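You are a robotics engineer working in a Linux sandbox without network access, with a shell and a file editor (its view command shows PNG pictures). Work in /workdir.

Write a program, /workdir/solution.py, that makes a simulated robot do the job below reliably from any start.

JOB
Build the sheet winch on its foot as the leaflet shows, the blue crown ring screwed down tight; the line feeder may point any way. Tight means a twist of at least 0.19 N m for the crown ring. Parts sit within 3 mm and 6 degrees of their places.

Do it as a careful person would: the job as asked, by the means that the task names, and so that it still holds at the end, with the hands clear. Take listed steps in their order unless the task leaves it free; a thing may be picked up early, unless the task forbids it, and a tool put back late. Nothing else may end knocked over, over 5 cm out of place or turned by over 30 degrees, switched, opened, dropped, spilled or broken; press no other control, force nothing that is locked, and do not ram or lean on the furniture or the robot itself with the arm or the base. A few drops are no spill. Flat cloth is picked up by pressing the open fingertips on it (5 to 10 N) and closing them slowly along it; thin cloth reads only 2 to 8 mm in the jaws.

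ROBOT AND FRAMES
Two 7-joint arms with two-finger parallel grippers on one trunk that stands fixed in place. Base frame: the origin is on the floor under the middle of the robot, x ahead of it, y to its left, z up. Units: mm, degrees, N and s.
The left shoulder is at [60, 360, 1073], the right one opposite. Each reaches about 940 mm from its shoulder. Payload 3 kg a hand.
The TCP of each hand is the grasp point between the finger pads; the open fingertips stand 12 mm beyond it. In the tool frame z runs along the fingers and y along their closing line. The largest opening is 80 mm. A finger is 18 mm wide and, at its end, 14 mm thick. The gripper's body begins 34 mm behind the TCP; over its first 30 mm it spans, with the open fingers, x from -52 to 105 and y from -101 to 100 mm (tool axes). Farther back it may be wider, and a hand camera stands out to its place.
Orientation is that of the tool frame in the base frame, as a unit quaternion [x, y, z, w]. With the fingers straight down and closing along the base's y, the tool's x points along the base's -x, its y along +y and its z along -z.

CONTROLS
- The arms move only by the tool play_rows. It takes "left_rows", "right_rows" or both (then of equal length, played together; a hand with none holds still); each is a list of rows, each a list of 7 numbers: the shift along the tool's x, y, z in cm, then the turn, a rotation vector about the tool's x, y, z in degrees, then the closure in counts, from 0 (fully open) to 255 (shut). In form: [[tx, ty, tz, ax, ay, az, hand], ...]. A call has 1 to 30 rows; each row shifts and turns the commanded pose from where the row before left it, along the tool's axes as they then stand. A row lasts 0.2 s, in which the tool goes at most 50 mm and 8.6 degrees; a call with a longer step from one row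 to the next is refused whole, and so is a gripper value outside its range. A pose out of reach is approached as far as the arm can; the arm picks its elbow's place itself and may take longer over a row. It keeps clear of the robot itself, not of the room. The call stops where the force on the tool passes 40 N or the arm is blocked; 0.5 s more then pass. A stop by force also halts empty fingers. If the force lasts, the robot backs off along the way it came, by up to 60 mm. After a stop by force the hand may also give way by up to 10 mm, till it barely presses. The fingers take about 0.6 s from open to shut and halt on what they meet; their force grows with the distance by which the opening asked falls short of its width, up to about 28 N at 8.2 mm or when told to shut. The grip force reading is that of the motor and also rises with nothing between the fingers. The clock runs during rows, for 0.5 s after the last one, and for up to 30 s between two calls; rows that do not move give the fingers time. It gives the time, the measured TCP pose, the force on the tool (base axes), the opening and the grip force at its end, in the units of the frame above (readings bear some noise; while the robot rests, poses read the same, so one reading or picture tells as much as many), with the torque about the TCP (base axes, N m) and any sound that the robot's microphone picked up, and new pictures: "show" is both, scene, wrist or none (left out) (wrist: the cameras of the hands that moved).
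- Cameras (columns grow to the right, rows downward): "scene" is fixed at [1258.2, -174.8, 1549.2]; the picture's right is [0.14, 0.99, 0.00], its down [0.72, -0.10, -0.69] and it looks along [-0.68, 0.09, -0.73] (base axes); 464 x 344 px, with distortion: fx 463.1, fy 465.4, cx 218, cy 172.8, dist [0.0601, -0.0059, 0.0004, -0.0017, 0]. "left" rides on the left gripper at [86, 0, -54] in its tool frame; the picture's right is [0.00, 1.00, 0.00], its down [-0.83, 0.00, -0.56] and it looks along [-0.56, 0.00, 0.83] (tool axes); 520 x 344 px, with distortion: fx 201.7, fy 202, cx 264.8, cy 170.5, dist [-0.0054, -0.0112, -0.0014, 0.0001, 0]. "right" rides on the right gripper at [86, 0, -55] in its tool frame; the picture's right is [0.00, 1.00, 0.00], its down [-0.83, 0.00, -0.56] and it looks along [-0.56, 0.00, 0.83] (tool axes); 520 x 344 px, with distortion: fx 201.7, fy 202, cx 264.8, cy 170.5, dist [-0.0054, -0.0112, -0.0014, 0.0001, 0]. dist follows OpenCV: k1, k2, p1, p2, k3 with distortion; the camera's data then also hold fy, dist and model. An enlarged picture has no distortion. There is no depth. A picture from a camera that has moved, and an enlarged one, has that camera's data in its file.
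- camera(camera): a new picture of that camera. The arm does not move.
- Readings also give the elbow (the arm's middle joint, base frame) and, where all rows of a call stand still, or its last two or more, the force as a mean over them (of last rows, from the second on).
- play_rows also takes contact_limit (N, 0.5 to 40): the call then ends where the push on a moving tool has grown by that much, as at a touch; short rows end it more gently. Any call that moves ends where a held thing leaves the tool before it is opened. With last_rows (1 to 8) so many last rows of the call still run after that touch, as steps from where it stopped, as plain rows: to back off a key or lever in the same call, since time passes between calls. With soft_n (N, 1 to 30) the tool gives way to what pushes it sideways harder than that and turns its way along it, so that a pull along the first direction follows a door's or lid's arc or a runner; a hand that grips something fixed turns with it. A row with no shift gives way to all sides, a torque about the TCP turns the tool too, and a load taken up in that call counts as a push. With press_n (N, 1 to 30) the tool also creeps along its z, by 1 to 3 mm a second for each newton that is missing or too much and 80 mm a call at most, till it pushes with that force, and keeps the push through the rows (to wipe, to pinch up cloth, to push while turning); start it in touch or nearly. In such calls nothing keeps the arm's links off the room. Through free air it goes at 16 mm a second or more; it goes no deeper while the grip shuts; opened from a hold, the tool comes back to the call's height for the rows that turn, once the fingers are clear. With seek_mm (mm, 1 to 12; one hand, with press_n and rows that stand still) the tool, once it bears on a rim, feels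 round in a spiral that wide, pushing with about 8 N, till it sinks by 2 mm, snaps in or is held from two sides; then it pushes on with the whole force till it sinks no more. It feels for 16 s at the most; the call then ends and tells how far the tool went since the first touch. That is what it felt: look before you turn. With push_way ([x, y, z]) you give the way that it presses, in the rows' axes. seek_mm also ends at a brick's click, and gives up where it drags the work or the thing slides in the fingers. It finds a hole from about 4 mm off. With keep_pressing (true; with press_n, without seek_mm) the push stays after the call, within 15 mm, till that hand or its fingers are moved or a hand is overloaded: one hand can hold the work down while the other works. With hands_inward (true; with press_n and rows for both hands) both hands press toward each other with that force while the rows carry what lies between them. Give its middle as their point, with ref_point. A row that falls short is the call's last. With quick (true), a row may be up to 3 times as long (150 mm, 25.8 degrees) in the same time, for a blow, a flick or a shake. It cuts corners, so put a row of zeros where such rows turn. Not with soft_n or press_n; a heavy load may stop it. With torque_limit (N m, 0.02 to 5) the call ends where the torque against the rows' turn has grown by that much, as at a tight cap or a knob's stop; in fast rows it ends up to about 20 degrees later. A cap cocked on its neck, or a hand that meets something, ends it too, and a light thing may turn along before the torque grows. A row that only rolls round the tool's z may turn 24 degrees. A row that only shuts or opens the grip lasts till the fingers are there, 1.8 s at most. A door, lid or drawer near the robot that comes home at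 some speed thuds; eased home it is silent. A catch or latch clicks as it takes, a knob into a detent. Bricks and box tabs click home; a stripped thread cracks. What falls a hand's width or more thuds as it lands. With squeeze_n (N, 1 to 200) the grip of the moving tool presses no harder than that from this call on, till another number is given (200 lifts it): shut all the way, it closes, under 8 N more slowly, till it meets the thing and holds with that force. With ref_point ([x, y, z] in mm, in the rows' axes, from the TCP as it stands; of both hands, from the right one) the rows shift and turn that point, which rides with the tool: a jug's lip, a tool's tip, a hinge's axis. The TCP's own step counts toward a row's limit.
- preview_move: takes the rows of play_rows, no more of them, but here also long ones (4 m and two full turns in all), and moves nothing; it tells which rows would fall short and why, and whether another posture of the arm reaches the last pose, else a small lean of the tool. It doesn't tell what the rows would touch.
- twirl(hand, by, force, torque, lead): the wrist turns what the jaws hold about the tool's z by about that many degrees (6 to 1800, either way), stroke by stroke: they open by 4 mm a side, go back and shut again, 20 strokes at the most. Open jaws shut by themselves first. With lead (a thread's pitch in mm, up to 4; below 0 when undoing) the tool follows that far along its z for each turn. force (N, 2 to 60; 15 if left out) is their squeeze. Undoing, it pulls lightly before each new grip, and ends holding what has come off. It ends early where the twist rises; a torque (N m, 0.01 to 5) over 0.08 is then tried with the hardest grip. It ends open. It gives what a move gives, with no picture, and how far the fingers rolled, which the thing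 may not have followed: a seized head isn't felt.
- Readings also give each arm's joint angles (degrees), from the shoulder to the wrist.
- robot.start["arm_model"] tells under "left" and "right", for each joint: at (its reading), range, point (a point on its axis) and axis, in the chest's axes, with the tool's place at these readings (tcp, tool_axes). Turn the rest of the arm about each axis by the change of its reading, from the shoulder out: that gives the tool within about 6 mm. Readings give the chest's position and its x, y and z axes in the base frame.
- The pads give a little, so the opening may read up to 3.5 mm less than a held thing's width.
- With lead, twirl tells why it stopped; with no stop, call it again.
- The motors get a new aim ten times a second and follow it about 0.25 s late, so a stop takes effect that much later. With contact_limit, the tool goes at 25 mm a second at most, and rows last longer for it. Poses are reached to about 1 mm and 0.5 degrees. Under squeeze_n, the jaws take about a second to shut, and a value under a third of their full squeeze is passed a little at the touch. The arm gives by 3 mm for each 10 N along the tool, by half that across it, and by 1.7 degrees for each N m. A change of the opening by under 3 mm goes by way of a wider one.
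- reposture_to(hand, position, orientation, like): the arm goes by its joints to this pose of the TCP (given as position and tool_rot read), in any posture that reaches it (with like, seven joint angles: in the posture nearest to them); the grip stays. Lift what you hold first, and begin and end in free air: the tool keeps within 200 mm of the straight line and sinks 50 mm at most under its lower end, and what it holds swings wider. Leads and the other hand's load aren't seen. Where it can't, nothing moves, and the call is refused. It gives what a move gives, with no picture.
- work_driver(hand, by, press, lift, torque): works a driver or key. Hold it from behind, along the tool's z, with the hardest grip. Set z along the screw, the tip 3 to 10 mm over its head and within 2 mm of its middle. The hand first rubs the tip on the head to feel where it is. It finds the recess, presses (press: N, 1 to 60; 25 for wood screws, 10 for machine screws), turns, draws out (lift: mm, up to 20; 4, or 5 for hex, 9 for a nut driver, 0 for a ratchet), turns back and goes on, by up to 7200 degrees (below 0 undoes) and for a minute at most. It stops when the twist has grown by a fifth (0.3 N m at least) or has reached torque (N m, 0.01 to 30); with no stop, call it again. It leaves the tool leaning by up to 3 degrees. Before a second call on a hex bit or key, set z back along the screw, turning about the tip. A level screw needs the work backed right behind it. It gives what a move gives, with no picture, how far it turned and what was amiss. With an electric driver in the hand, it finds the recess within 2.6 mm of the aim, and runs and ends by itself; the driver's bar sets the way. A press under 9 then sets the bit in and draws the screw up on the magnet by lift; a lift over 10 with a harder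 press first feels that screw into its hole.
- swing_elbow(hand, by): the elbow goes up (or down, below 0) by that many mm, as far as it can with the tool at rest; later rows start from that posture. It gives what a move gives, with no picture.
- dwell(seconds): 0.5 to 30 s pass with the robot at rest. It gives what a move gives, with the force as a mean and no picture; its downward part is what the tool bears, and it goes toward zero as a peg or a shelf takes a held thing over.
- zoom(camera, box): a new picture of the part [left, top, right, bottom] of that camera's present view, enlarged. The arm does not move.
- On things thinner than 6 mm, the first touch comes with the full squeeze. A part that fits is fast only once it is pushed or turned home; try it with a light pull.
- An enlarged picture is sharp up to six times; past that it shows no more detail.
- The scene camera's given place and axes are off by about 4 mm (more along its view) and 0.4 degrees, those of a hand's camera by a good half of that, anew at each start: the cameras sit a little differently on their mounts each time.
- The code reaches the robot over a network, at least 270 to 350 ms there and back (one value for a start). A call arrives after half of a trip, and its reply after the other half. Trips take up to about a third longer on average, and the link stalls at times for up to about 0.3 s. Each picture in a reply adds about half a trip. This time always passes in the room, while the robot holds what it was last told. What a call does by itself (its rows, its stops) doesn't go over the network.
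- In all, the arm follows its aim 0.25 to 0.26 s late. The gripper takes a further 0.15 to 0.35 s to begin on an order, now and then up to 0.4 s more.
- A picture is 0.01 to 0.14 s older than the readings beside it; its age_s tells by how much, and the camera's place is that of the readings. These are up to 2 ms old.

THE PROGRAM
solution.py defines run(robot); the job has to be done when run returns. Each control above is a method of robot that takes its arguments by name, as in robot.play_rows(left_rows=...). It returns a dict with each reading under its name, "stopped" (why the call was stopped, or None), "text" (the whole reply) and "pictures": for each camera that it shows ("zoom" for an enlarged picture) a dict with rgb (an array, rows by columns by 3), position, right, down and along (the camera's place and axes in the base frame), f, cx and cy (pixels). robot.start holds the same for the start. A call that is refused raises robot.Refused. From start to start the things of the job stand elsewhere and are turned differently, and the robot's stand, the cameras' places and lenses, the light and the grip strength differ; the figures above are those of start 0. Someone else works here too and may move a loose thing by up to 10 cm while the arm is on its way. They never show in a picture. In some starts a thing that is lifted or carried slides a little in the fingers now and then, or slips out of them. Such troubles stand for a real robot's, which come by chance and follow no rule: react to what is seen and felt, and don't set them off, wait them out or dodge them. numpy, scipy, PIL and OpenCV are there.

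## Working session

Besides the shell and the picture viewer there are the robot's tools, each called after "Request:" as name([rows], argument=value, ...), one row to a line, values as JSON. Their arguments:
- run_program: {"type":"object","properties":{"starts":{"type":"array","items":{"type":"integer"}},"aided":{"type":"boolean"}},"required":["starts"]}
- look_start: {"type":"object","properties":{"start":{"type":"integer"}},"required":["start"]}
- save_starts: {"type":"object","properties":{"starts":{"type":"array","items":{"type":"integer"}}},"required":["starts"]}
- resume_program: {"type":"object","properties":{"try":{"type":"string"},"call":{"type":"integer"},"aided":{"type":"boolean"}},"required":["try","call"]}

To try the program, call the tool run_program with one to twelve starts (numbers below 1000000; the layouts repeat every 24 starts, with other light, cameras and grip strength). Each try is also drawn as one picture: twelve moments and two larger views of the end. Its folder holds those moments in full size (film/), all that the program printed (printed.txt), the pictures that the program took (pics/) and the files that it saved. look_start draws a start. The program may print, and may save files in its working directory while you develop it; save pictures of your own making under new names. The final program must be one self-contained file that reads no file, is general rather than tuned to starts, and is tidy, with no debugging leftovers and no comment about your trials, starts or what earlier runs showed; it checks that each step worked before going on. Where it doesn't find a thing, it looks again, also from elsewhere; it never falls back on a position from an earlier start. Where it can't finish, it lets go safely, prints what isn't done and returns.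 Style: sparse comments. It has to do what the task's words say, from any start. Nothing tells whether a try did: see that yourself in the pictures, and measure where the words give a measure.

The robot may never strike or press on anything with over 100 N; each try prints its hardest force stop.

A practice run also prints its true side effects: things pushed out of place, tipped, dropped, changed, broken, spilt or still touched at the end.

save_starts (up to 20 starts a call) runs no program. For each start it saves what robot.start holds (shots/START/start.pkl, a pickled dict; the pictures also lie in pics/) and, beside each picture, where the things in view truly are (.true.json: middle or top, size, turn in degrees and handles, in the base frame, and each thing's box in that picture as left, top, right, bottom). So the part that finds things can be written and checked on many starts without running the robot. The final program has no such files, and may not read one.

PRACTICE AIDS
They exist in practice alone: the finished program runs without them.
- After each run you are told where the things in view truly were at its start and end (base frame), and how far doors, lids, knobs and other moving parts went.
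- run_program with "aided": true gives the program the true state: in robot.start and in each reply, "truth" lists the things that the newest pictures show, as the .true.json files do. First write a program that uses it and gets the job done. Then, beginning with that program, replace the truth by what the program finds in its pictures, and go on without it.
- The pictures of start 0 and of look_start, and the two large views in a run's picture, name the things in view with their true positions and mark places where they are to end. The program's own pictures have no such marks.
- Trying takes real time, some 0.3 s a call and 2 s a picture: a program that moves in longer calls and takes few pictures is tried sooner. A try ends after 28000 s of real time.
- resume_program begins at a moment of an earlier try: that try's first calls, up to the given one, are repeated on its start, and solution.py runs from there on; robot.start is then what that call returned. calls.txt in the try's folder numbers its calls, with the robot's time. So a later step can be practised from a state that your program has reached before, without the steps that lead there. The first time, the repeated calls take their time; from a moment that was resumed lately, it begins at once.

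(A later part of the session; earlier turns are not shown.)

```bash
cd /workdir && cat dev/p3_vision.py
```

```text
# ---------------------------------------------------------------- pictures

CAMERA = frame([85.6, 0, -54.6], spin([0, -34.2, 0]) @ spin([0, 0, 90]))
CONTRASTS = np.array([[0.5, 0.7, 0.4], [6, -6, 0], [1, 1, -2]])


def gradients(rgb, sigma):
    """Products of the colour gradient's x and y, summed over the contrasts."""
    tone = cv2.GaussianBlur(cv2.transform(np.log(rgb.astype(np.float32) + 20), CONTRASTS), (0, 0), sigma)
    gx, gy = (cv2.Sobel(tone, -1, dx, 1 - dx, scale=sigma / 8) for dx in (1, 0))
    return [np.einsum("ijk,ijk->ij", a, b) for a, b in ((gx, gx), (gy, gy), (gx, gy))]


def edge_field(rgb, sigma):
    """Colour gradient at twice its angle, scaled so that any clean edge peaks near 1."""
    xx, yy, xy = gradients(rgb, sigma)
    peak = cv2.dilate(xx + yy, np.ones((2 * round(1.5 * sigma) + 1,) * 2)) + 0.06 ** 2
    return np.dstack([(xx - yy) / peak, 2 * xy / peak])


def edge_pattern(ways):
    """What the edge field holds on edges that run these ways."""
    x, y = unit(ways).T
    return np.c_[y * y - x * x, -2 * x * y].astype(np.float32)


def sample(image, columns, rows):
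    return cv2.remap(image, columns, rows, cv2.INTER_LINEAR, borderMode=cv2.BORDER_REFLECT)


def hidden(points, eye, things):
    steps = np.minimum(np.cumsum(np.linspace(1.2, 10, 44)), norm(eye - points)[:, None])
    rays = points[:, None] + steps[..., None] * unit(eye - points)[:, None]
    return sum((thing.distance(rays, 1).min(1) < -0.15 for thing in things), np.zeros(len(points))) > 0


@lru_cache(40)
def blurred_edges(picture, level):
    if level:
        return cv2.GaussianBlur(blurred_edges(picture, 0), (0, 0), 2.0 ** (level - 1))
    return edge_field(picture.rgb, 1.2) * picture.mask


class Picture:
    def __init__(self, data, arm):
        self.arm, self.rgb, self.holding = arm, data["rgb"], bool(arm.held)
        self.given = frame(data["position"], np.c_[data["right"], data["down"], data["along"]])
        self.lens = np.array([[data["f"], 0, data["cx"]], [0, data["f"], data["cy"]], [0, 0, 1]])
        self.tool = self.given @ inverse(CAMERA)
        self.pads = Thing(Pads(80 * (1 - arm.closure / 255)), self.tool)
        self.hand = Thing(Kind("hand", [box for box, _ in finger_boxes(arm.opening)], 101, 12), self.tool)
        self.mask = np.float16(1)

    @property
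    def pose(self):
        return self.given @ self.arm.mount_error

    def project(self, points):
        local = apply(inverse(self.pose), points)
        return self.lens[:2, 2] + self.lens[0, 0] * local[..., :2] / np.maximum(local[..., 2:], 1)

    def covers(self, points):
        pixels = self.project(points)
        return np.all((pixels > 3) & (pixels < np.array(self.rgb.shape[1::-1]) - 4), axis=-1)

    def colours(self, points):
        return sample(self.rgb, *self.project(points).T[:, None].astype(np.float32))[0]

    def field(self, blur):
        return blurred_edges(self, int(np.clip(round(np.log2(max(blur, 0.1)) + 1), 0, 5)))

    def ground(self, origin=(0, 0)):
        """The map from millimetres on the bench to pixels."""
        return self.lens @ (inverse(self.pose) @ frame([*origin, TABLE]))[:3, [0, 1, 3]]

    def news(self, earlier):
        """A copy that keeps only the edges which an earlier picture from the same place lacks."""
        old = cv2.warpPerspective(earlier.rgb, earlier.ground() @ inverse(self.ground()), self.rgb.shape[1::-1],
                                  flags=cv2.INTER_LINEAR | cv2.WARP_INVERSE_MAP, borderMode=cv2.BORDER_REPLICATE)
        now, then = (np.sqrt(sum(gradients(rgb, 1.2)[:2])) for rgb in (self.rgb, old))
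        gain = np.maximum(now - 1.5 * cv2.dilate(then, np.ones((3, 3))), 0)
        return self.masked(gain / (gain + 0.03)).without([self.hand, earlier.hand])

    def without(self, things):
        """A copy that lacks the edges on and round these things."""
        keep = np.ones(self.rgb.shape[:2], np.uint8)
        for thing in things:
            for solid in thing.kind.solids:
                hull = cv2.convexHull(self.project(apply(thing.pose, solid.edges(9000 * UP)[:, :3])).astype(np.int32))
                cv2.fillConvexPoly(keep, hull, 0)
                cv2.polylines(keep, [hull], True, 0, 10)
        return self.masked(keep)

    def masked(self, shares):
        picture = copy(self)
        picture.mask = self.mask * shares[..., None].astype(np.float16)
        return picture


class Outline:
    """The edges of a thing that a picture should show."""

    def __init__(self, picture, thing, screens=()):
        self.picture = picture
        eye = picture.pose[:3, 3]
        edges = thing.edges(eye, picture.holding)
        edges = edges[picture.covers(apply(thing.pose, edges[:, :3]))]
        edges = edges[~hidden(apply(thing.pose, edges[:, :3]), eye, screens)]
        # Teeth make a poor circle, so less is asked of a gear.
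        self.points, self.weight = edges[:, :3], edges[:, 6].sum() * (0.8 if thing.kind is GEAR else 1)
        ends = [picture.project(apply(thing.pose, self.points + share * edges[:, 3:6])) for share in (0, 1)]
        self.pattern = edge_pattern(ends[1] - ends[0]) * edges[:, 6:].astype(np.float32)
        self.scale = picture.lens[0, 0] / norm(thing.place - eye)

    def thinned(self, count):
        """Keeps about so many points."""
        every = 1 + len(self.points) // count
        self.points, self.pattern = self.points[::every], every * self.pattern[::every]
        return self

    def score(self, poses, blur=0, mounts=None):
        camera = self.picture.pose if mounts is None else self.picture.given @ mounts
        rows = (self.picture.lens @ inverse(camera)[..., :3, :] @ poses).astype(np.float32)
        x, y, depth = np.moveaxis(rows, 1, 0) @ np.c_[self.points, np.ones(len(self.points))].T.astype(np.float32)
        depth = np.maximum(depth, 1)
        seen = sample(self.picture.field(blur * self.scale), x / depth, y / depth)
        return seen.reshape(len(seen), -1) @ self.pattern.ravel()


def outlines(pictures, thing, others=()):
    rim = thing.rim()
    lines = [Outline(picture, thing, [thing, picture.hand, *others]) for picture in pictures
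             if picture.covers(rim).sum() > 8]
    return [line for line in lines if line.weight > 8]


def climb(score, spread, blur, rounds, count):
    """Cross-entropy search round zero for the highest score(values, blur); the blur shrinks as it goes."""
    random = np.random.default_rng(0)
    free = np.flatnonzero(spread)
    mean, cover = np.zeros(len(free)), np.diag(np.square(spread, dtype=float)[free])
    values, bound = np.zeros((count, len(spread))), 3 * np.asarray(spread)[free]
    for width in np.geomspace(blur, 0.1, rounds):
        values[:, free] = np.clip(random.multivariate_normal(mean, cover, count), -bound, bound)
        values[0, free] = mean
        best = values[np.argsort(-score(values, width))[:count // 8]][:, free]
        cover = 0.3 * cover + 0.7 * (best - mean).T @ (best - mean) / len(best)
        mean = best.mean(0)
    values[0, free] = mean
    return values[0]


def nudge(values):
    return frame(values[..., :3], spin(values[..., 3:6]))


def refine(thing, pictures, spread, others=(), about=None, rounds=10):
    """Fits a thing's edges, shifting and turning it in the frame `about` by some `spread` (mm, degrees)."""
    about = frame(thing.centre) if about is None else about
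    lines = outlines(pictures, thing, others)
    if not lines:
        return Thing(thing.kind, thing.pose)
    weight, start = sum(line.weight for line in lines), inverse(about) @ thing.pose
    spread = np.array(spread, float)

    def score(values, blur):
        poses = about @ nudge(values) @ start
        return (sum(line.score(poses, blur) for line in lines) / weight
                - 0.001 * np.sum((values / np.maximum(spread, 1e-6)) ** 2, 1))

    values = climb(score, spread, 0.6 * spread[:3].max(), rounds, 40 * np.count_nonzero(spread))
    pose = about @ nudge(values) @ start
    return Thing(thing.kind, pose, float(sum(line.score(pose[None])[0] for line in lines) / weight))


def calibrate(arm, foot, pictures, finger_pictures):
    """Fits the camera's place on its mount and the foot's place together."""
    fingers = [Outline(picture, picture.pads) for picture in finger_pictures]
    spread = np.array([2.5, 2.5, 2.5, 0.3, 0.3, 0.3, 3, 3, 0, 0, 0, 2])
    for share in (1, 0.3):
        lines = outlines(pictures, foot)
        weight, mount = sum(line.weight for line in lines), arm.mount_error
        before = np.r_[mount[:3, 3], rotation_vector(mount[:3, :3])]

        def score(values, blur):
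            poses, mounts = foot.pose @ nudge(values[:, 6:]), nudge(before + values[:, :6])
            return (sum(line.score(poses, blur, mounts) for line in lines) / weight
                    + sum(line.score(line.picture.pads.pose, blur, mounts) / line.weight for line in fingers) / 6
                    - 0.001 * np.sum(((before + values[:, :6]) / spread[:6]) ** 2, 1))

        values = climb(score, share * spread, 2.5 * share, 20, 300)
        arm.mount_error = nudge(before + values[:6])
        foot = Thing(foot.kind, foot.pose @ nudge(values[6:]), float(sum(
            line.score(foot.pose @ nudge(values[None, 6:]))[0] for line in lines) / weight))
    return foot


def off_colour(thing, pictures, others=()):
    """How far the colour of a thing's face lies outside the bounds of its kind."""
    face = thing.face()
    around = np.vstack([circle(min(thing.kind.radius, 90) + gap, TABLE, *thing.place[:2]) for gap in (12, 25, 40)])
    found = []
    for picture in pictures:
        shown = picture.covers(face)
        if shown.sum() > 8:
            shown &= ~hidden(face + UP, picture.pose[:3, 3], [picture.hand, *others])
        if shown.sum() > 8:
            own, table = (np.median(np.log(picture.colours(points) + 10.0), axis=0)
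                          for points in (face[shown], around))
            found.append([own[0] - own[1], own[2] - own[1], (own - table).mean()])
    if not found:
        return 1.0
    colour = np.median(found, axis=0)
    return float(np.abs(colour - np.clip(colour, *np.transpose(thing.kind.colours))) @ [1, 1, 0.4])


def sunk(thing, others):
    """Whether a thing would take up the room of another."""
    rim = thing.rim()
    rim = np.vstack([rim, (rim + rim.mean(0)) / 2])
    return any(np.mean(other.distance(rim, 1) < -1.5) > 0.1 for other in others)


def clashes(thing, others):
    return any(norm((thing.place - other.place)[:2]) < 11 for other in others) or sunk(thing, others)


class Overhead:
    """The edges in several views, laid over each other on level planes with cells of 2 mm."""

    def __init__(self, pictures, centre, half):
        self.pictures, self.corner, self.size = pictures, np.array(centre[:2]) - half, half
        self.views = {}
        for picture in pictures:
            warp = picture.ground(self.corner - 0.5)
            layers = np.dstack([picture.rgb, np.pad(np.full(np.array(picture.rgb.shape[:2]) - 6, 1, np.uint8), 3)])
            layers = cv2.warpPerspective(layers, warp, (2 * half, 2 * half), borderMode=cv2.BORDER_REPLICATE,
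                                         flags=cv2.INTER_LINEAR | cv2.WARP_INVERSE_MAP)
            left, top, width, height = cv2.boundingRect(layers[..., 3].copy())
            if min(width, height) > 8:
                window = np.s_[top:top + height, left:left + width]
                field = np.zeros((2 * half, 2 * half, 3), np.float32)
                field[window] = np.dstack([edge_field(layers[window][..., :3], 1.0), np.ones((height, width))])
                field[window] *= layers[window][..., 3:]
                eye = tuple(picture.pose[:3, 3].round())
                self.views[eye] = self.views.get(eye, 0) + cv2.resize(field, (half, half), interpolation=cv2.INTER_AREA)
        for field in self.views.values():
            field /= np.maximum(field[..., 2:], 1)

    def plane(self, z):
        total = np.zeros((self.size, self.size, 3), np.float32)
        for eye, field in self.views.items():
            scale = (eye[2] - TABLE) / (eye[2] - z)
            warp = np.c_[scale * np.eye(2), (1 - scale) * (eye[:2] - self.corner) / 2]
            total += cv2.warpAffine(field, warp, total.shape[:2], flags=cv2.INTER_LINEAR | cv2.WARP_INVERSE_MAP)
        return [total[..., i] / (total[..., 2] + 0.5) for i in (0, 1)]

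    def search(self, kind, rests, count):
        """The best places for a kind of thing that lies in one of these poses, shifted along the table."""
        best, which = np.zeros((self.size, self.size), np.float32), np.zeros((self.size, self.size), int)
        plane_at = lru_cache(None)(self.plane)
        for index, rest in enumerate(rests):
            edges = Thing(kind, rest).edges(9000 * UP)
            points = apply(rest, edges[:, :3])
            keep = np.flatnonzero((edges[:, 6] == 1) & (points[:, 2] < TABLE + 150))
            keep = keep[~hidden(points[keep], 9000 * UP, [Thing(kind, rest)])]
            keep = keep[::1 + len(keep) // 70]
            total = np.zeros_like(best)
            for point, pattern in zip(points[keep], edge_pattern(edges[keep, 3:6] @ rest[:2, :3].T)):
                shift = np.round(point[1::-1] / 2).astype(int)
                source, target = (tuple(slice(max(s, 0), max(self.size + min(s, 0), 0)) for s in way) for way in (shift, -shift))
                for plane, share in zip(plane_at(3 * round(point[2] / 3)), pattern):
                    cv2.scaleAdd(plane[source], float(share / len(keep)), total[target], total[target])
            which[total > best] = index
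            best = np.maximum(best, total)
        peaks = np.argwhere((best == cv2.dilate(best, np.ones((9, 9)))) & (best > 0.03))
        peaks = peaks[np.argsort(-best[tuple(peaks.T)])[:count]]
        return [Thing(kind, shifted(rests[which[row, column]], [*self.corner + 2 * np.array([column, row]), 0]),
                      float(best[row, column])) for row, column in peaks]

    def find(self, kind, rests, count, others, plausible=lambda guess: True):
        """Up to `count` fits for a kind of thing, the surest first."""
        guesses = (guess for guess in self.search(FEEDER_RING if kind is FEEDER else kind, rests, 80)
                   if plausible(guess) and not clashes(Thing(guess.kind, shifted(guess.pose, 8 * UP * (kind is FEEDER))), others)
                   and off_colour(guess, self.pictures, others) < 0.12)
        fits = [fit_feeder(guess, self.pictures, others, 6) if kind is FEEDER else
                refine(guess, self.pictures, [2, 2, 0, 0, 0, yaw_spread(guess)], others, rounds=6)
                for guess in islice(guesses, count)]
        found = []
        for fit in sorted(fits, key=lambda fit: 2 * off_colour(fit, self.pictures, others) - fit.match):
            if fit.match > 0.2 and not clashes(fit, found):
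                found.append(fit)
        return found


def newness(spots, news):
    """For each spot, how many new edges lie round it."""
    total = np.zeros(len(spots))
    for picture in news:
        shown = picture.covers(spots)
        columns, rows = picture.project(spots[shown]).astype(int).T
        total[shown] += cv2.GaussianBlur(norm(picture.field(0)), (0, 0), 8)[rows, columns]
    return total


def hunt(kind, spot, views, news, others):
    """The best fit for a part that may lie any way near a spot, or None."""
    shape = FEEDER_RING if kind is FEEDER else kind
    size = np.hypot(shape.radius, shape.height / 2)
    step, reach, angle = np.clip(size / 9, 2.5, 6), 16 + 0.8 * size, np.clip(400 / size, 6, 15)
    lifts = max(spot[2] - TABLE - 30, 0) + np.arange(0, 36, 7)
    offsets = grid(np.arange(-reach, reach, step), np.arange(-reach, reach, step), lifts) + spot * [1, 1, 0]
    guesses = []
    for pitch in range(0, 127, 9) if kind is SHAFT else range(0, 181 if kind in (JAW, DRUM) else 91, 15):
        for rest in laid(shape, pitch, circling(1 + int(360 / angle * np.sin(np.radians(pitch))))):
            lines = [line.thinned(70) for line in outlines(views + news, Thing(shape, shifted(rest, offsets.mean(0))))]
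            poses = shifted(rest, offsets)
            scores = sum((line.score(poses, 0.6 * step) for line in lines), np.zeros(len(poses)))
            guesses.append(Thing(shape, poses[scores.argmax()].copy(), scores.max() / sum([line.weight for line in lines], 1)))
    guesses.sort(key=lambda guess: -guess.match)
    fits = [(fit_feeder if kind is FEEDER else fit_round)(guess, views, others) for guess in guesses[:6]]
    found = []
    for fit in fits:
        if fit.match > 0.25 and not sunk(fit, others) and off_colour(fit, views, others) < 0.15:
            new = refine(fit, news, [0.5, 0.5, 0, 0, 0, 0], others, rounds=4).match
            afloat = min(abs(gap_under(fit.rim(), others)), 10)
            found += [Thing(kind, fit.pose, fit.match + new - 0.01 * afloat)] * (new > 0.14 or fit.match > 0.45)
    return max(found, key=lambda fit: fit.match, default=None)


def yaw_spread(thing):
    if thing.kind in PARTS and slant(thing.pose) < 1:
        return 0
    return min(100 / norm(thing.rim() - thing.centre).max(), 6)


def circling(count):
    return np.arange(count) * 360 / count


RING_RESTS = np.concatenate([laid(FEEDER_RING, pitch, circling(count), np.arange(0, 42 - pitch / 2, 6))
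                             for pitch, count in ((0, 1), (20, 8), (36, 12))])


def fit_round(guess, pictures, others):
    """Fits a round part in any pose, but prefers one that is flat or on its side on a level face."""
    kind = guess.kind
    free = guess
    for share in (1, 0.4):
        free = refine(free, pictures, share * np.r_[2, 2, 3, np.full(3, min(200 / kind.height, 7))], others)
    axis = free.pose[:3, 2] * (np.sign(free.pose[2, 2]) if kind in REVERSIBLE else 1)
    yaw, pitch = np.degrees([np.arctan2(axis[1], axis[0]), np.arccos(np.clip(axis[2], -1, 1))])
    lift = free.rim()[:, 2].min() - TABLE
    level = LEVELS[np.abs(LEVELS - lift).argmin()]
    free, flat = (Thing(kind, shifted(laid(kind, angle, [yaw], [z])[0], free.centre * [1, 1, 0]), free.match)
                  for angle, z in ((pitch, max(lift, 0)), ((0, side_pitch(kind), 180)[round(pitch / 90)], level)))
    flat = refine(flat, pictures, [1.5, 1.5, 0, 0, 0, yaw_spread(flat) / 2], others)
    return flat if flat.match > free.match - 0.06 and gap_under(flat.rim(), others) > -2.5 else free


def fit_feeder(guess, pictures, others, rounds=10):
    """Fits the feeder's ring, then finds the arm and the leg that belong to it, either way up."""
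    ring = guess.pose if guess.pose[2, 2] > 0 else guess.pose @ overturn(FEEDER)
    ring = refine(Thing(FEEDER_RING, ring), pictures, [2, 2, 3, 7, 7, 7 * guess.lying], others, rounds=rounds)
    bar = Kind("bar", FEEDER.solids[1:2], 47, 8)
    starts = [guess.pose] * (guess.kind is FEEDER)
    for face in (np.eye(4), overturn(FEEDER)):
        poses = ring.pose @ turn("z", circling(60)) @ face
        scores = np.zeros(len(poses))
        for first in range(0, len(poses), 5):
            for line in outlines(pictures, Thing(bar, poses[first + 2]), [ring]):
                scores[first:first + 5] += line.score(poses[first:first + 5], 1)
        starts.append(poses[scores.argmax()])
    fits = [refine(Thing(FEEDER, pose), pictures, [1, 1, 1, 3, 3, 4], others, frame(pose[:3, 3]), rounds) for pose in starts]
    end = grid([42, 46], [-6, 6], [-22, 8])
    return max(fits, key=lambda fit: fit.match - 0.01 * min(abs(gap_under(apply(fit.pose, end), others)), 10))


def gap_under(points, others):
    """Least gap between these points and what could bear them."""
    return min(points[:, 2].min() - TABLE, *(other.distance(points, 30).min() for other in others))
```

```bash
cd /workdir && cat dev/p4_arm.py dev/p5_plan.py
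```

```text
# ---------------------------------------------------------------- arms

# Balls of the forearm: share of the way from the wrist to the elbow, offset along the wrist's axis, radius.
FOREARM = np.array([[0, 20, 46], [0, -35, 50], [0, -85, 48], [0.18, -85, 38], [0.36, -60, 45], [0.58, 0, 60], [0.8, 0, 62]])
LINK_RADII = np.r_[FOREARM[:, 2], 50, 46]


class Arm:
    """One arm: its kinematics, its readings and the pose that it was last told."""

    def __init__(self, robot, side):
        self.robot, self.side = robot, side
        self.sign = 1 if side == "right" else -1
        start = robot.start
        model = start["arm_model"][side]
        chest = frame(start["chest position"], np.transpose(start["chest axes"]))
        self.zero = np.array(model["at"])
        self.limits = np.array(model["range"]).T
        self.pivots = apply(chest, np.array(model["point"]))
        self.axes = np.array(model["axis"]) @ chest[:3, :3].T
        self.zero_tool = chest @ frame(model["tcp"], np.transpose(model["tool_axes"]))
        self.shoulder = self.pivots[0]
        self.closure = 0
        self.mount_error = np.eye(4)
        self.lens = start["pictures"][side]
        self.foot = self.held = None
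        self.bias = np.zeros(3)
        self.read(start)
        self.aim = self.pose

    def read(self, reply):
        side = self.side
        self.reply = reply
        self.pose = frame(reply[side + "_position"] + self.bias, Rotation.from_quat(reply[side + "_tool_rot"]).as_matrix())
        self.force = np.array(reply.get(side + "_mean force", reply[side + "_wrist_force"]))
        self.opening = reply[side + "_opening"]
        self.joints = np.array(reply[side + "_joint angles"])
        return reply

    def angles(self, poses):
        """Yaw, lean and tilt, with the yaw wound into the wrist's range."""
        axes = DOWN @ poses[..., :3, :3]
        angles = np.degrees(np.stack([np.arctan2(axes[..., 0, 1], axes[..., 1, 1]), np.arcsin(np.clip(axes[..., 2, 1], -1, 1)),
                                      np.arctan2(-axes[..., 2, 0], axes[..., 2, 2])], -1))
        low = 70 * self.sign - 180
        angles[..., 0] = (angles[..., 0] - low) % 360 + low
        return angles

    def forward(self, joints):
        pose = np.tile(np.eye(4), (len(joints), 1, 1))
        pivots, axes = [], []
        for i, (pivot, axis) in enumerate(zip(self.pivots, self.axes)):
            pivots.append(pose[:, :3, :3] @ pivot + pose[:, :3, 3])
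            axes.append(pose[:, :3, :3] @ axis)
            rotation = spin(np.outer(joints[:, i] - self.zero[i], axis))
            pose = pose @ frame(pivot - rotation @ pivot, rotation)
        return pose @ self.zero_tool, np.stack(pivots, 1), np.stack(axes, 1)

    def links(self, joints):
        """Centres of the balls that stand for the forearm and the wrist."""
        tools, pivots, axes = self.forward(joints)
        wrist, elbow = pivots[:, 5:6], pivots[:, 3:4]
        forearm = wrist + FOREARM[:, :1] * (elbow - wrist) + FOREARM[:, 1:2] * axes[:, 5:6]
        return np.concatenate([forearm, apply(tools, np.outer([-235, -175], UP))], 1)

    def solve(self, poses):
        """Joint angles with the elbow straight up, and the degrees left to the nearest limit."""
        way = poses[:, :3, 3] - 220 * poses[:, :3, 2] - self.shoulder
        joints = np.tile([0.0, 20, 0, 100, 0, 60, 0], (len(poses), 1))
        joints[:, 0] = self.sign * np.degrees(np.arctan2(way[:, 1], way[:, 0]))
        joints[:, 6] = joints[:, 0] - self.sign * self.angles(poses)[:, 0]
        for _ in range(14):
            at, pivots, axes = self.forward(joints)
            error = np.c_[(poses[:, :3, 3] - at[:, :3, 3]) / 300,
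                          np.radians(rotation_vector(poses[:, :3, :3] @ at[:, :3, :3].transpose(0, 2, 1)))]
            rates = np.concatenate([np.cross(axes, at[:, None, :3, 3] - pivots) / 300, axes], 2)
            rates[:, 2] = 0
            square = rates.transpose(0, 2, 1) @ rates + 0.002 * np.eye(6)
            step = np.degrees(rates @ np.linalg.solve(square, error[..., None]))[..., 0]
            joints = np.clip(joints + step / np.maximum(1, np.abs(step).max(1, keepdims=True) / 25), *self.limits)
        room = np.minimum(joints - self.limits[0], self.limits[1] - joints)
        room[:, 3] = np.minimum(joints[:, 3] - 30, room[:, 3])
        return joints, np.where(norm(error) < 0.01, room.min(1), -90)

    def play(self, poses, **options):
        """Runs the tool through these poses. Returns why it stopped, or None."""
        for first in range(0, len(poses), 30):
            rows = []
            for pose in poses[first:first + 30]:
                step = inverse(self.aim) @ pose
                rows.append([*(step[:3, 3] / 10).tolist(), *rotation_vector(step[:3, :3]).tolist(), self.closure])
                self.aim = pose
            reply = self.read(self.robot.play_rows(**{self.side + "_rows": rows}, **options))
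            if reply["stopped"] or "press_n" in options or "soft_n" in options:
                self.aim = self.pose
            if reply["stopped"]:
                return reply["stopped"]
        return None

    def spaced(self, corners, step, ease=True):
        """Rows' poses along these corners, at most `step` mm apart."""
        corners = np.array(corners)
        values = np.c_[corners[:, :3, 3], self.angles(corners)]
        legs = np.diff(values, axis=0)
        ends = np.r_[0, np.cumsum(np.maximum(norm(legs[:, :3]) / step, np.abs(legs[:, 3:]).sum(1) / 8) + 1e-6)]
        count = int(np.ceil(ends[-1])) + (2 if ease and ends[-1] > 1 else 0)
        weights = np.minimum(1, np.minimum(np.arange(count) + 1, count - np.arange(count)) / (3 if ease else 1))
        places = np.cumsum(weights) / weights.sum() * ends[-1]
        values = np.stack([np.interp(places, ends, column) for column in values.T], 1)
        return tool_pose(values[:, :3], values[:, 3:])

    def move(self, pose, step=40, **options):
        return self.play(self.spaced([self.aim, pose], step, ease=step > 10), **options)

    def set_opening(self, width):
        self.closure = int(np.clip(round(255 * (1 - width / 80)), 0, 255))

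    def fingers(self, width, **options):
        self.set_opening(width)
        return self.play([self.aim] * 2, **options)

    def go(self, pose, **options):
        """A move through free air."""
        if norm(pose[:3, 3] - self.aim[:3, 3]) > 0.5 or norm(self.angles(pose) - self.angles(self.aim)) > 0.5:
            self.expect(self.move(pose, **options))
        if norm(pose[:3, 3] - self.pose[:3, 3]) > 10:
            self.aim = self.pose
            raise Trouble(f"the {self.side} arm fell short")

    def swing(self, pose, joints):
        """A long move through free air. It goes by the joints, since the elbow wanders in long rows."""
        if np.abs(joints - self.joints).max() > 15:
            orientation = Rotation.from_matrix(pose[:3, :3]).as_quat().tolist()
            try:
                reply = self.read(self.robot.reposture_to(hand=self.side, position=(pose[:3, 3] - self.bias).tolist(),
                                                          orientation=orientation, like=joints.tolist()))
                self.aim = self.pose if reply["stopped"] else pose
                self.expect(reply["stopped"])
            except self.robot.Refused:
                count = 2 + int(np.abs(joints - self.joints) @ [0.4, 0.4, 0.4, 0.3, 0.15, 0.15, 0.13])
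                self.expect(self.play(self.forward(np.linspace(self.joints, joints, count))[0]))
        self.go(pose)

    def grip(self):
        """The grip that it has on the held part."""
        return Grip(inverse(self.held.pose), self.opening + 1, play=9)

    def expect(self, stopped):
        if stopped:
            raise Trouble(f"the {self.side} arm stopped: {stopped}")

    def creep(self, pose, limit):
        """A short, guarded move that makes up for the arm's present lag."""
        lag = self.aim @ inverse(self.pose)
        lag = frame(self.aim[:3, 3] - self.pose[:3, 3] + pose[:3, 3], lag[:3, :3] @ pose[:3, :3])
        return self.move(lag, 4.5, contact_limit=limit)

    def picture(self, box):
        reply = self.robot.zoom(camera=self.side, box=[int(round(value)) for value in box])
        picture = Picture(reply["pictures"]["zoom"], self)
        # The tool's reading has a steady offset that the camera's place does not share.
        change = 0.2 * (picture.tool - self.pose)[:3, 3]
        self.bias, self.pose = self.bias + change, shifted(self.pose, change)
        return picture

    def look(self, points, margin=20, detail=2.6):
        """An enlarged picture round these points, with at most `detail` pixels to the millimetre."""
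        local = apply(inverse(self.pose @ CAMERA), points)
        depth = np.maximum(local[:, 2:], 30)
        pixels = [self.lens["cx"], self.lens["cy"]] + self.lens["f"] * local[:, :2] / depth
        size = np.array(self.lens["rgb"].shape[1::-1])
        span = np.ptp(pixels, axis=0) + 2 * margin * self.lens["f"] / depth.mean()
        span = size * np.clip(max(*span / size, self.lens["f"] / depth.mean() / detail), 0.18, 1)
        low = np.clip((pixels.max(0) + pixels.min(0) - span) / 2, 0, size - span)
        return self.picture([*low, *low + span])


# ---------------------------------------------------------------- planning

@dataclass(eq=False)
class Grip:
    """The tool's pose in a part's frame, the part's width there, and the room between it and the open fingers."""
    tool: np.ndarray
    width: float
    cost: float = 0
    play: float = 10

    @property
    def opening(self):
        return self.width + self.play


def pinch(tilt, floor, ahead=0):
    """Tool pose with the pads on the z axis and the fingers' lowest corner at the height `floor`."""
    cos, sin = np.cos(np.radians(tilt)), np.sin(np.radians(tilt))
    return tool_pose([7 * sin + ahead * cos, 0, floor + 12 * cos + 9 * abs(sin)], [0, 0, tilt])


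def round_grips(width, floor, tilts=(-15, 0, 10, 20, 25, 30, 35, 42, 50), ahead=0, cost=0):
    return [Grip(pinch(tilt, floor, ahead), width, cost + 0.08 * abs(tilt - 5) + 0.2 * max(tilt - 30, 0)) for tilt in tilts]


def side_grips(width, heights, tilts=((0, -32), (0, -27), (0, 0), (180, 0), (180, 44), (180, 50))):
    """Grips across a part on its side, at these heights along its axis. The tilted ones can stand it up."""
    return [Grip(on_side(height, width) @ turn("z", float(yaw)) @ pinch(tilt, max(width / 2 - 9, 1.2)), width, 3)
            for height, (yaw, tilt) in product(heights, tilts)]


def end_grips(kind, width, tilts=(0,)):
    """Grips on both ends of a part on its side."""
    lying = on_side(kind.height / 2, width) @ turn("z", 90.0)
    return [Grip(lying @ pinch(tilt, max(width / 2 - 9, 1.5), ahead), kind.height, 8) for tilt, ahead in grid(tilts, [-6, 0, 6])]


def on_side(height, width):
    """The frame of the bench, under this height of a part on its side, in the part's frame."""
    return inverse(frame([height, 0, width / 2]) @ turn("y", -90.0))


def jaw_rim_grips():
    """Grips across the whole jaw when it lies upside down."""
    return [Grip(overturn(JAW) @ pinch(tilt, floor), 76, 6 + floor / 4, 4) for tilt, floor in grid([-48, -40, -32, 0, 40, 48, 56], [8, 13])]


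def feeder_grips():
    """Grips across the feeder's ring, its arm and its leg, from either face."""
    over = overturn(FEEDER)
    grips = []
    for tilt, side in grid(np.arange(-60, 61, 10), [0, 180]):
        cost = 0.08 * abs(tilt)
        grips += [Grip(face @ turn("z", side + spun) @ pinch(tilt, floor), 42, cost + abs(spun) / 30 + (floor > 0))
                  for face in (np.eye(4), over) for spun, floor in grid(np.arange(-54, 55, 18), [-2, 2])]
        grips += [Grip(face @ frame([x, 0, 0]) @ turn("z", side) @ pinch(tilt, floor), 12.4, cost + 5)
                  for face, x, floor in ((np.eye(4), 37, -2), (over, 38, 2), (over, 43, 14), (over, 43, 21))]
    return grips


@lru_cache
def cramped_feeder_grips():
    """Leaning grips across the feeder's ring, and grips with one finger in its bore."""
    grips = []
    for face, side in product((np.eye(4), overturn(FEEDER)), (0, 180)):
        grips += [Grip(face @ turn("z", side + spun) @ frame(4 * UP) @ turn("x", lean) @ pinch(tilt, -3), 42, 10 + abs(lean) / 2, 6)
                  for spun, lean, tilt in grid(np.arange(-54, 55, 9), [-8, -4, 0, 4, 8], np.arange(-30, 31, 5))]
        grips += [Grip(face @ turn("z", way) @ frame([0, 15.5, 0]) @ turn("z", float(side)) @ pinch(tilt, 1.5), 10.9, 12, 6)
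                  for way, tilt in grid(np.arange(-50, 231, 10), np.arange(-35, 36, 5))]
    return grips


GRIPS = {PIN: round_grips(10, 13, ahead=4) + round_grips(10, 16, ahead=4, cost=4),
         GEAR: round_grips(37, 2.5, ahead=4), THRUST: round_grips(50, 2),
         CAGE: round_grips(39.5, 6), SPACER: round_grips(37, 2), JAW: round_grips(44, 19.5) + jaw_rim_grips(),
         DRUM: round_grips(56.5, 56, (0, 15, 30, 40, 50)), SHAFT: round_grips(21, 128),
         CROWN: round_grips(47.5, 4), FEEDER: feeder_grips()}
SIDE_GRIPS = {PIN: side_grips(10, (16, 20)) + end_grips(PIN, 10), SHAFT: side_grips(14, (85, 105)),
              JAW: round_grips(44, 19.5, (-50, -42, -35, 56), cost=3),
              **{kind: side_grips(GRIPS[kind][0].width, [kind.height / 2 + 3]) + end_grips(kind, GRIPS[kind][0].width)
                 for kind in (GEAR, THRUST, CAGE, SPACER, CROWN)}}
FINE_SPINS = turn("z", circling(120))
SPINS = FINE_SPINS[::4]


@lru_cache
def hand_balls(opening):
    return np.vstack([box.balls(radius) + [0, 0, 0, 2] for box, radius in BODY_BOXES]
                     + [box.balls(radius) for box, radius in finger_boxes(opening)])


def gaps(centres, radii, things, limit):
    """For each row of balls, the least gap to these things, cut off at `limit`."""
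    least = np.full(len(centres), float(limit))
    for thing in things:
        least = np.minimum(least, (thing.distance(centres, limit + radii) - radii).min(1))
    return least


def hand_gaps(tools, opening, things, limit):
    balls = hand_balls(round(opening))
    return gaps(apply(tools, balls[:, :3]), balls[:, 3], things, limit)


def raised(poses, height):
    return shifted(poses, np.maximum(height - poses[..., 2, 3], 0)[..., None] * UP)


def link_gaps(arm, joints, things, limit):
    centres = arm.links(joints)
    return np.minimum(gaps(centres, LINK_RADII, things, limit), (centres[..., 2] - LINK_RADII).min(1) - TABLE)


def reach_costs(arm, tools, things, slack=0):
    """Grows as the arm nears a joint's limit or a thing; infinite where it cannot stand."""
    joints, room = arm.solve(tools)
    gap = link_gaps(arm, joints, things, 40)
    return np.where((gap > 10 - slack) & (room > 3 - slack), 0.25 * np.maximum(25 - room, 0) + 0.3 * (40 - gap), np.inf)


def stand_costs(arm, poses, grips, things, lifts=0, slack=0):
    """For each pose of a part and each grip, the cost of coming down to it and rising from it."""
    tools = shifted(poses[:, None] @ np.array([grip.tool for grip in grips]), np.multiply.outer(lifts, UP)).reshape(-1, 4, 4)
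    openings = np.tile([grip.opening for grip in grips], len(poses))
    overhangs = [thing for thing in things if thing.kind in PARTS and thing.rim()[:, 2].max() > TABLE + 110]
    costs = np.where(tools[:, 2, 2] < -0.4, 0.01 * np.abs(arm.angles(tools)[:, 0] - arm.angles(arm.aim)[0]), np.inf)
    for opening in np.unique(openings):
        balls, rows = hand_balls(round(opening)), np.flatnonzero((openings == opening) & np.isfinite(costs))
        for batch in np.array_split(rows, 1 + len(rows) // 400) if len(rows) else ():
            lowest = (apply(tools[batch], balls[:, :3])[..., 2] - balls[:, 3]).min(1)
            gap = hand_gaps(tools[batch], opening, things, 12)
            for rise in (25, 50, 80):
                clear = np.flatnonzero(gap > -slack)
                gap[clear] = np.minimum(gap[clear], hand_gaps(shifted(tools[batch[clear]], rise * UP), opening, overhangs, 12))
            lack = np.maximum(0.9 - np.minimum(gap, lowest - TABLE), 0)
            costs[batch] += np.where(lack <= slack, 0.8 * (12 - gap) + 12 / np.maximum(gap, 1) + 20 * lack, np.inf)
    for stands in (tools, raised(tools, 990)):
        rows = np.flatnonzero(np.isfinite(costs))
        if len(rows):
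            costs[rows] += reach_costs(arm, stands[rows], things, slack)
    return costs.reshape(len(poses), -1)


@dataclass
class Goal:
    """Where a part is to go: its poses, any of which will do, and how far above them its guide begins."""
    poses: np.ndarray
    entry: float = 0
    post: Thing = None

    def drop(self, grip):
        """How far above its seat the part must be let go, for the hand to stay clear of the post."""
        if self.post is None:
            return 0
        drops = np.arange(self.entry, -2, -2).clip(0)
        clear = hand_gaps(shifted(self.poses[0] @ grip.tool, drops[:, None] * UP), grip.opening, [self.post], 9) > 2.5
        return drops[max(np.cumprod(clear).sum() - 1, 0)]

    def costs(self, arm, kind, grips, things, slack=0):
        """The cost for each of the poses and each grip, and for each grip the height at which it lets go."""
        drops = np.array([self.drop(grip) for grip in grips], float)
        costs = stand_costs(arm, self.poses, grips, things, drops, slack)
        for extra in (15, 30):
            stuck = np.flatnonzero(np.isinf(costs).all(0) & (drops + 7 <= self.entry))
            if len(stuck):
                drops[stuck] += 3
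                costs[:, stuck] = extra + stand_costs(arm, self.poses, [grips[i] for i in stuck], things, drops[stuck], slack)
        costs[:, drops > np.clip(self.entry - 5, 0, 80)] = np.inf
        return costs + drops * (0.25 if kind in (DRUM, SHAFT) else 0.02), drops


@dataclass(eq=False)
class Pick:
    """A way to take a part; `pose` is the part's pose with the spin that suits the grip."""
    arm: Arm
    grip: Grip
    pose: np.ndarray
    cost: float

    @property
    def tool(self):
        return self.pose @ self.grip.tool


def picks(arm, part, things, tried, cramped):
    """The ways in which an arm can take a part; `cramped` ones leave less room. Those like the ones `tried` cost more."""
    kind = part.kind
    tipped = kind in SIDE_GRIPS and 25 < slant(part.pose) < 155
    poses = part.pose[None] if kind is FEEDER else part.pose @ FINE_SPINS[::6 if tipped else 2]
    if kind in REVERSIBLE and tipped:
        poses = np.concatenate([poses, poses @ overturn(kind)])
    grips = GRIPS[kind] + SIDE_GRIPS.get(kind, []) * int(tipped)
    if cramped:
        if tipped and kind is not JAW:
            width, tilts = SIDE_GRIPS[kind][0].width, np.arange(-56, 57, 7)
            heights = np.arange(10, 120, 15) if kind is SHAFT else kind.height * np.array([0.5, 0.85])
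            ends = side_grips(21, [133], grid([0, 180], tilts)) if kind is SHAFT else end_grips(kind, width, tilts)
            grips = grips + side_grips(width, heights, grid([0, 180], tilts)) + ends
        grips = [Grip(grip.tool, grip.width, grip.cost + 8, min(grip.play, 5)) for grip in grips] + (cramped_feeder_grips() if kind is FEEDER else [])
    costs = stand_costs(arm, poses, grips, things, slack=1.2 * cramped)
    for earlier in tried:
        tools = poses[:, None] @ np.array([grip.tool for grip in grips])
        costs += 10 * (earlier.arm is arm) * (np.abs(tools - earlier.tool)[..., :3, :3].max((2, 3)) < 0.4)
    return [Pick(arm, grip, pose, cost + grip.cost) for grip, cost, pose in zip(grips, costs.min(0), poses[costs.argmin(0)])
            if np.isfinite(cost) and hand_gaps(grip.tool[None], grip.opening, [Thing(kind, np.eye(4))], 5)[0] > 1.2]


def routes(options, kind, goal_for, things):
    """For each arm and each pose of its goal, the best pick that gets a part there: (cost, pick, pose), best first."""
    found = []
    for arm in dict.fromkeys(pick.arm for pick in options):
        own, goal = [pick for pick in options if pick.arm is arm], goal_for(arm)
        costs = goal.costs(arm, kind, [pick.grip for pick in own], things)[0] + [pick.cost for pick in own]
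        found += [(row.min(), own[row.argmin()], pose) for row, pose in zip(costs, goal.poses) if np.isfinite(row.min())]
    return sorted(found, key=lambda route: route[0])


def shoves(arm, part, things):
    """Ways to push a part along with the shut fingertips: (pick for the first pose, the tool's shift, the part's)."""
    shut, rim = Grip(np.eye(4), 0, play=0), part.rim()
    tools = tool_pose(np.zeros(3), grid(circling(24), [-15, 0, 15], np.arange(-50, 51, 12.5)))
    tips = hand_balls(0)[hand_balls(0)[:, 2] > 0]
    centres = apply(tools, tips[:, :3])
    lows = (centres[..., 2] - tips[:, 3]).min(1)
    tools = shifted(tools, np.c_[part.centre[:2] - centres[..., :2].mean(1), rim[:, 2].min() + 2 - lows])
    ways = circle(1, 0, count=17)[1:] @ turn("z", np.degrees(np.arctan2(*part.pose[1::-1, 2])))[:3, :3].T
    for way in ways:
        leads = np.arange(100, 0, -2)
        line = np.r_[part.centre[:2], rim[:, 2].min() + 9] - np.outer(leads, way)
        starts = shifted(tools, -(8 + leads[np.argmax(part.distance(line, 20) < 12)]) * way)
        costs = stand_costs(arm, starts, [shut], [part, *things], slack=1.2)[:, 0]
        for run in range(10, 130, 15):
            rows = np.flatnonzero(np.isfinite(costs))
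            if not len(rows) or min(thing.distance(rim + (run - 9) * way + UP, 1).min() for thing in things) < -1.5:
                break
            onward = stand_costs(arm, shifted(starts[rows], run * way), [shut], things, slack=1.2)[:, 0]
            costs[rows] = np.maximum(costs[rows], onward)
            if run > 10 and np.isfinite(costs.min()):
                yield Pick(arm, shut, starts[costs.argmin()], costs.min()), run * way, (run - 9) * way


def rests_aside(kind):
    """Groups of poses in which a part can be set down, the handiest first."""
    yaws = circling(18)
    if kind is FEEDER:
        return [laid(kind, pitch, yaws) for pitch in (-19.5, 90, 180)]
    return [standing(yaws)] * (kind is not SHAFT) + [laid(kind, -side_pitch(kind), yaws)] * (kind in SIDE_GRIPS)


def covers(upper, lower):
    """Whether one thing is in the way of lifting another."""
    return upper.distance(lower.rim() + np.arange(6, 50, 3)[:, None, None] * UP, 1).min() < -1.5
```

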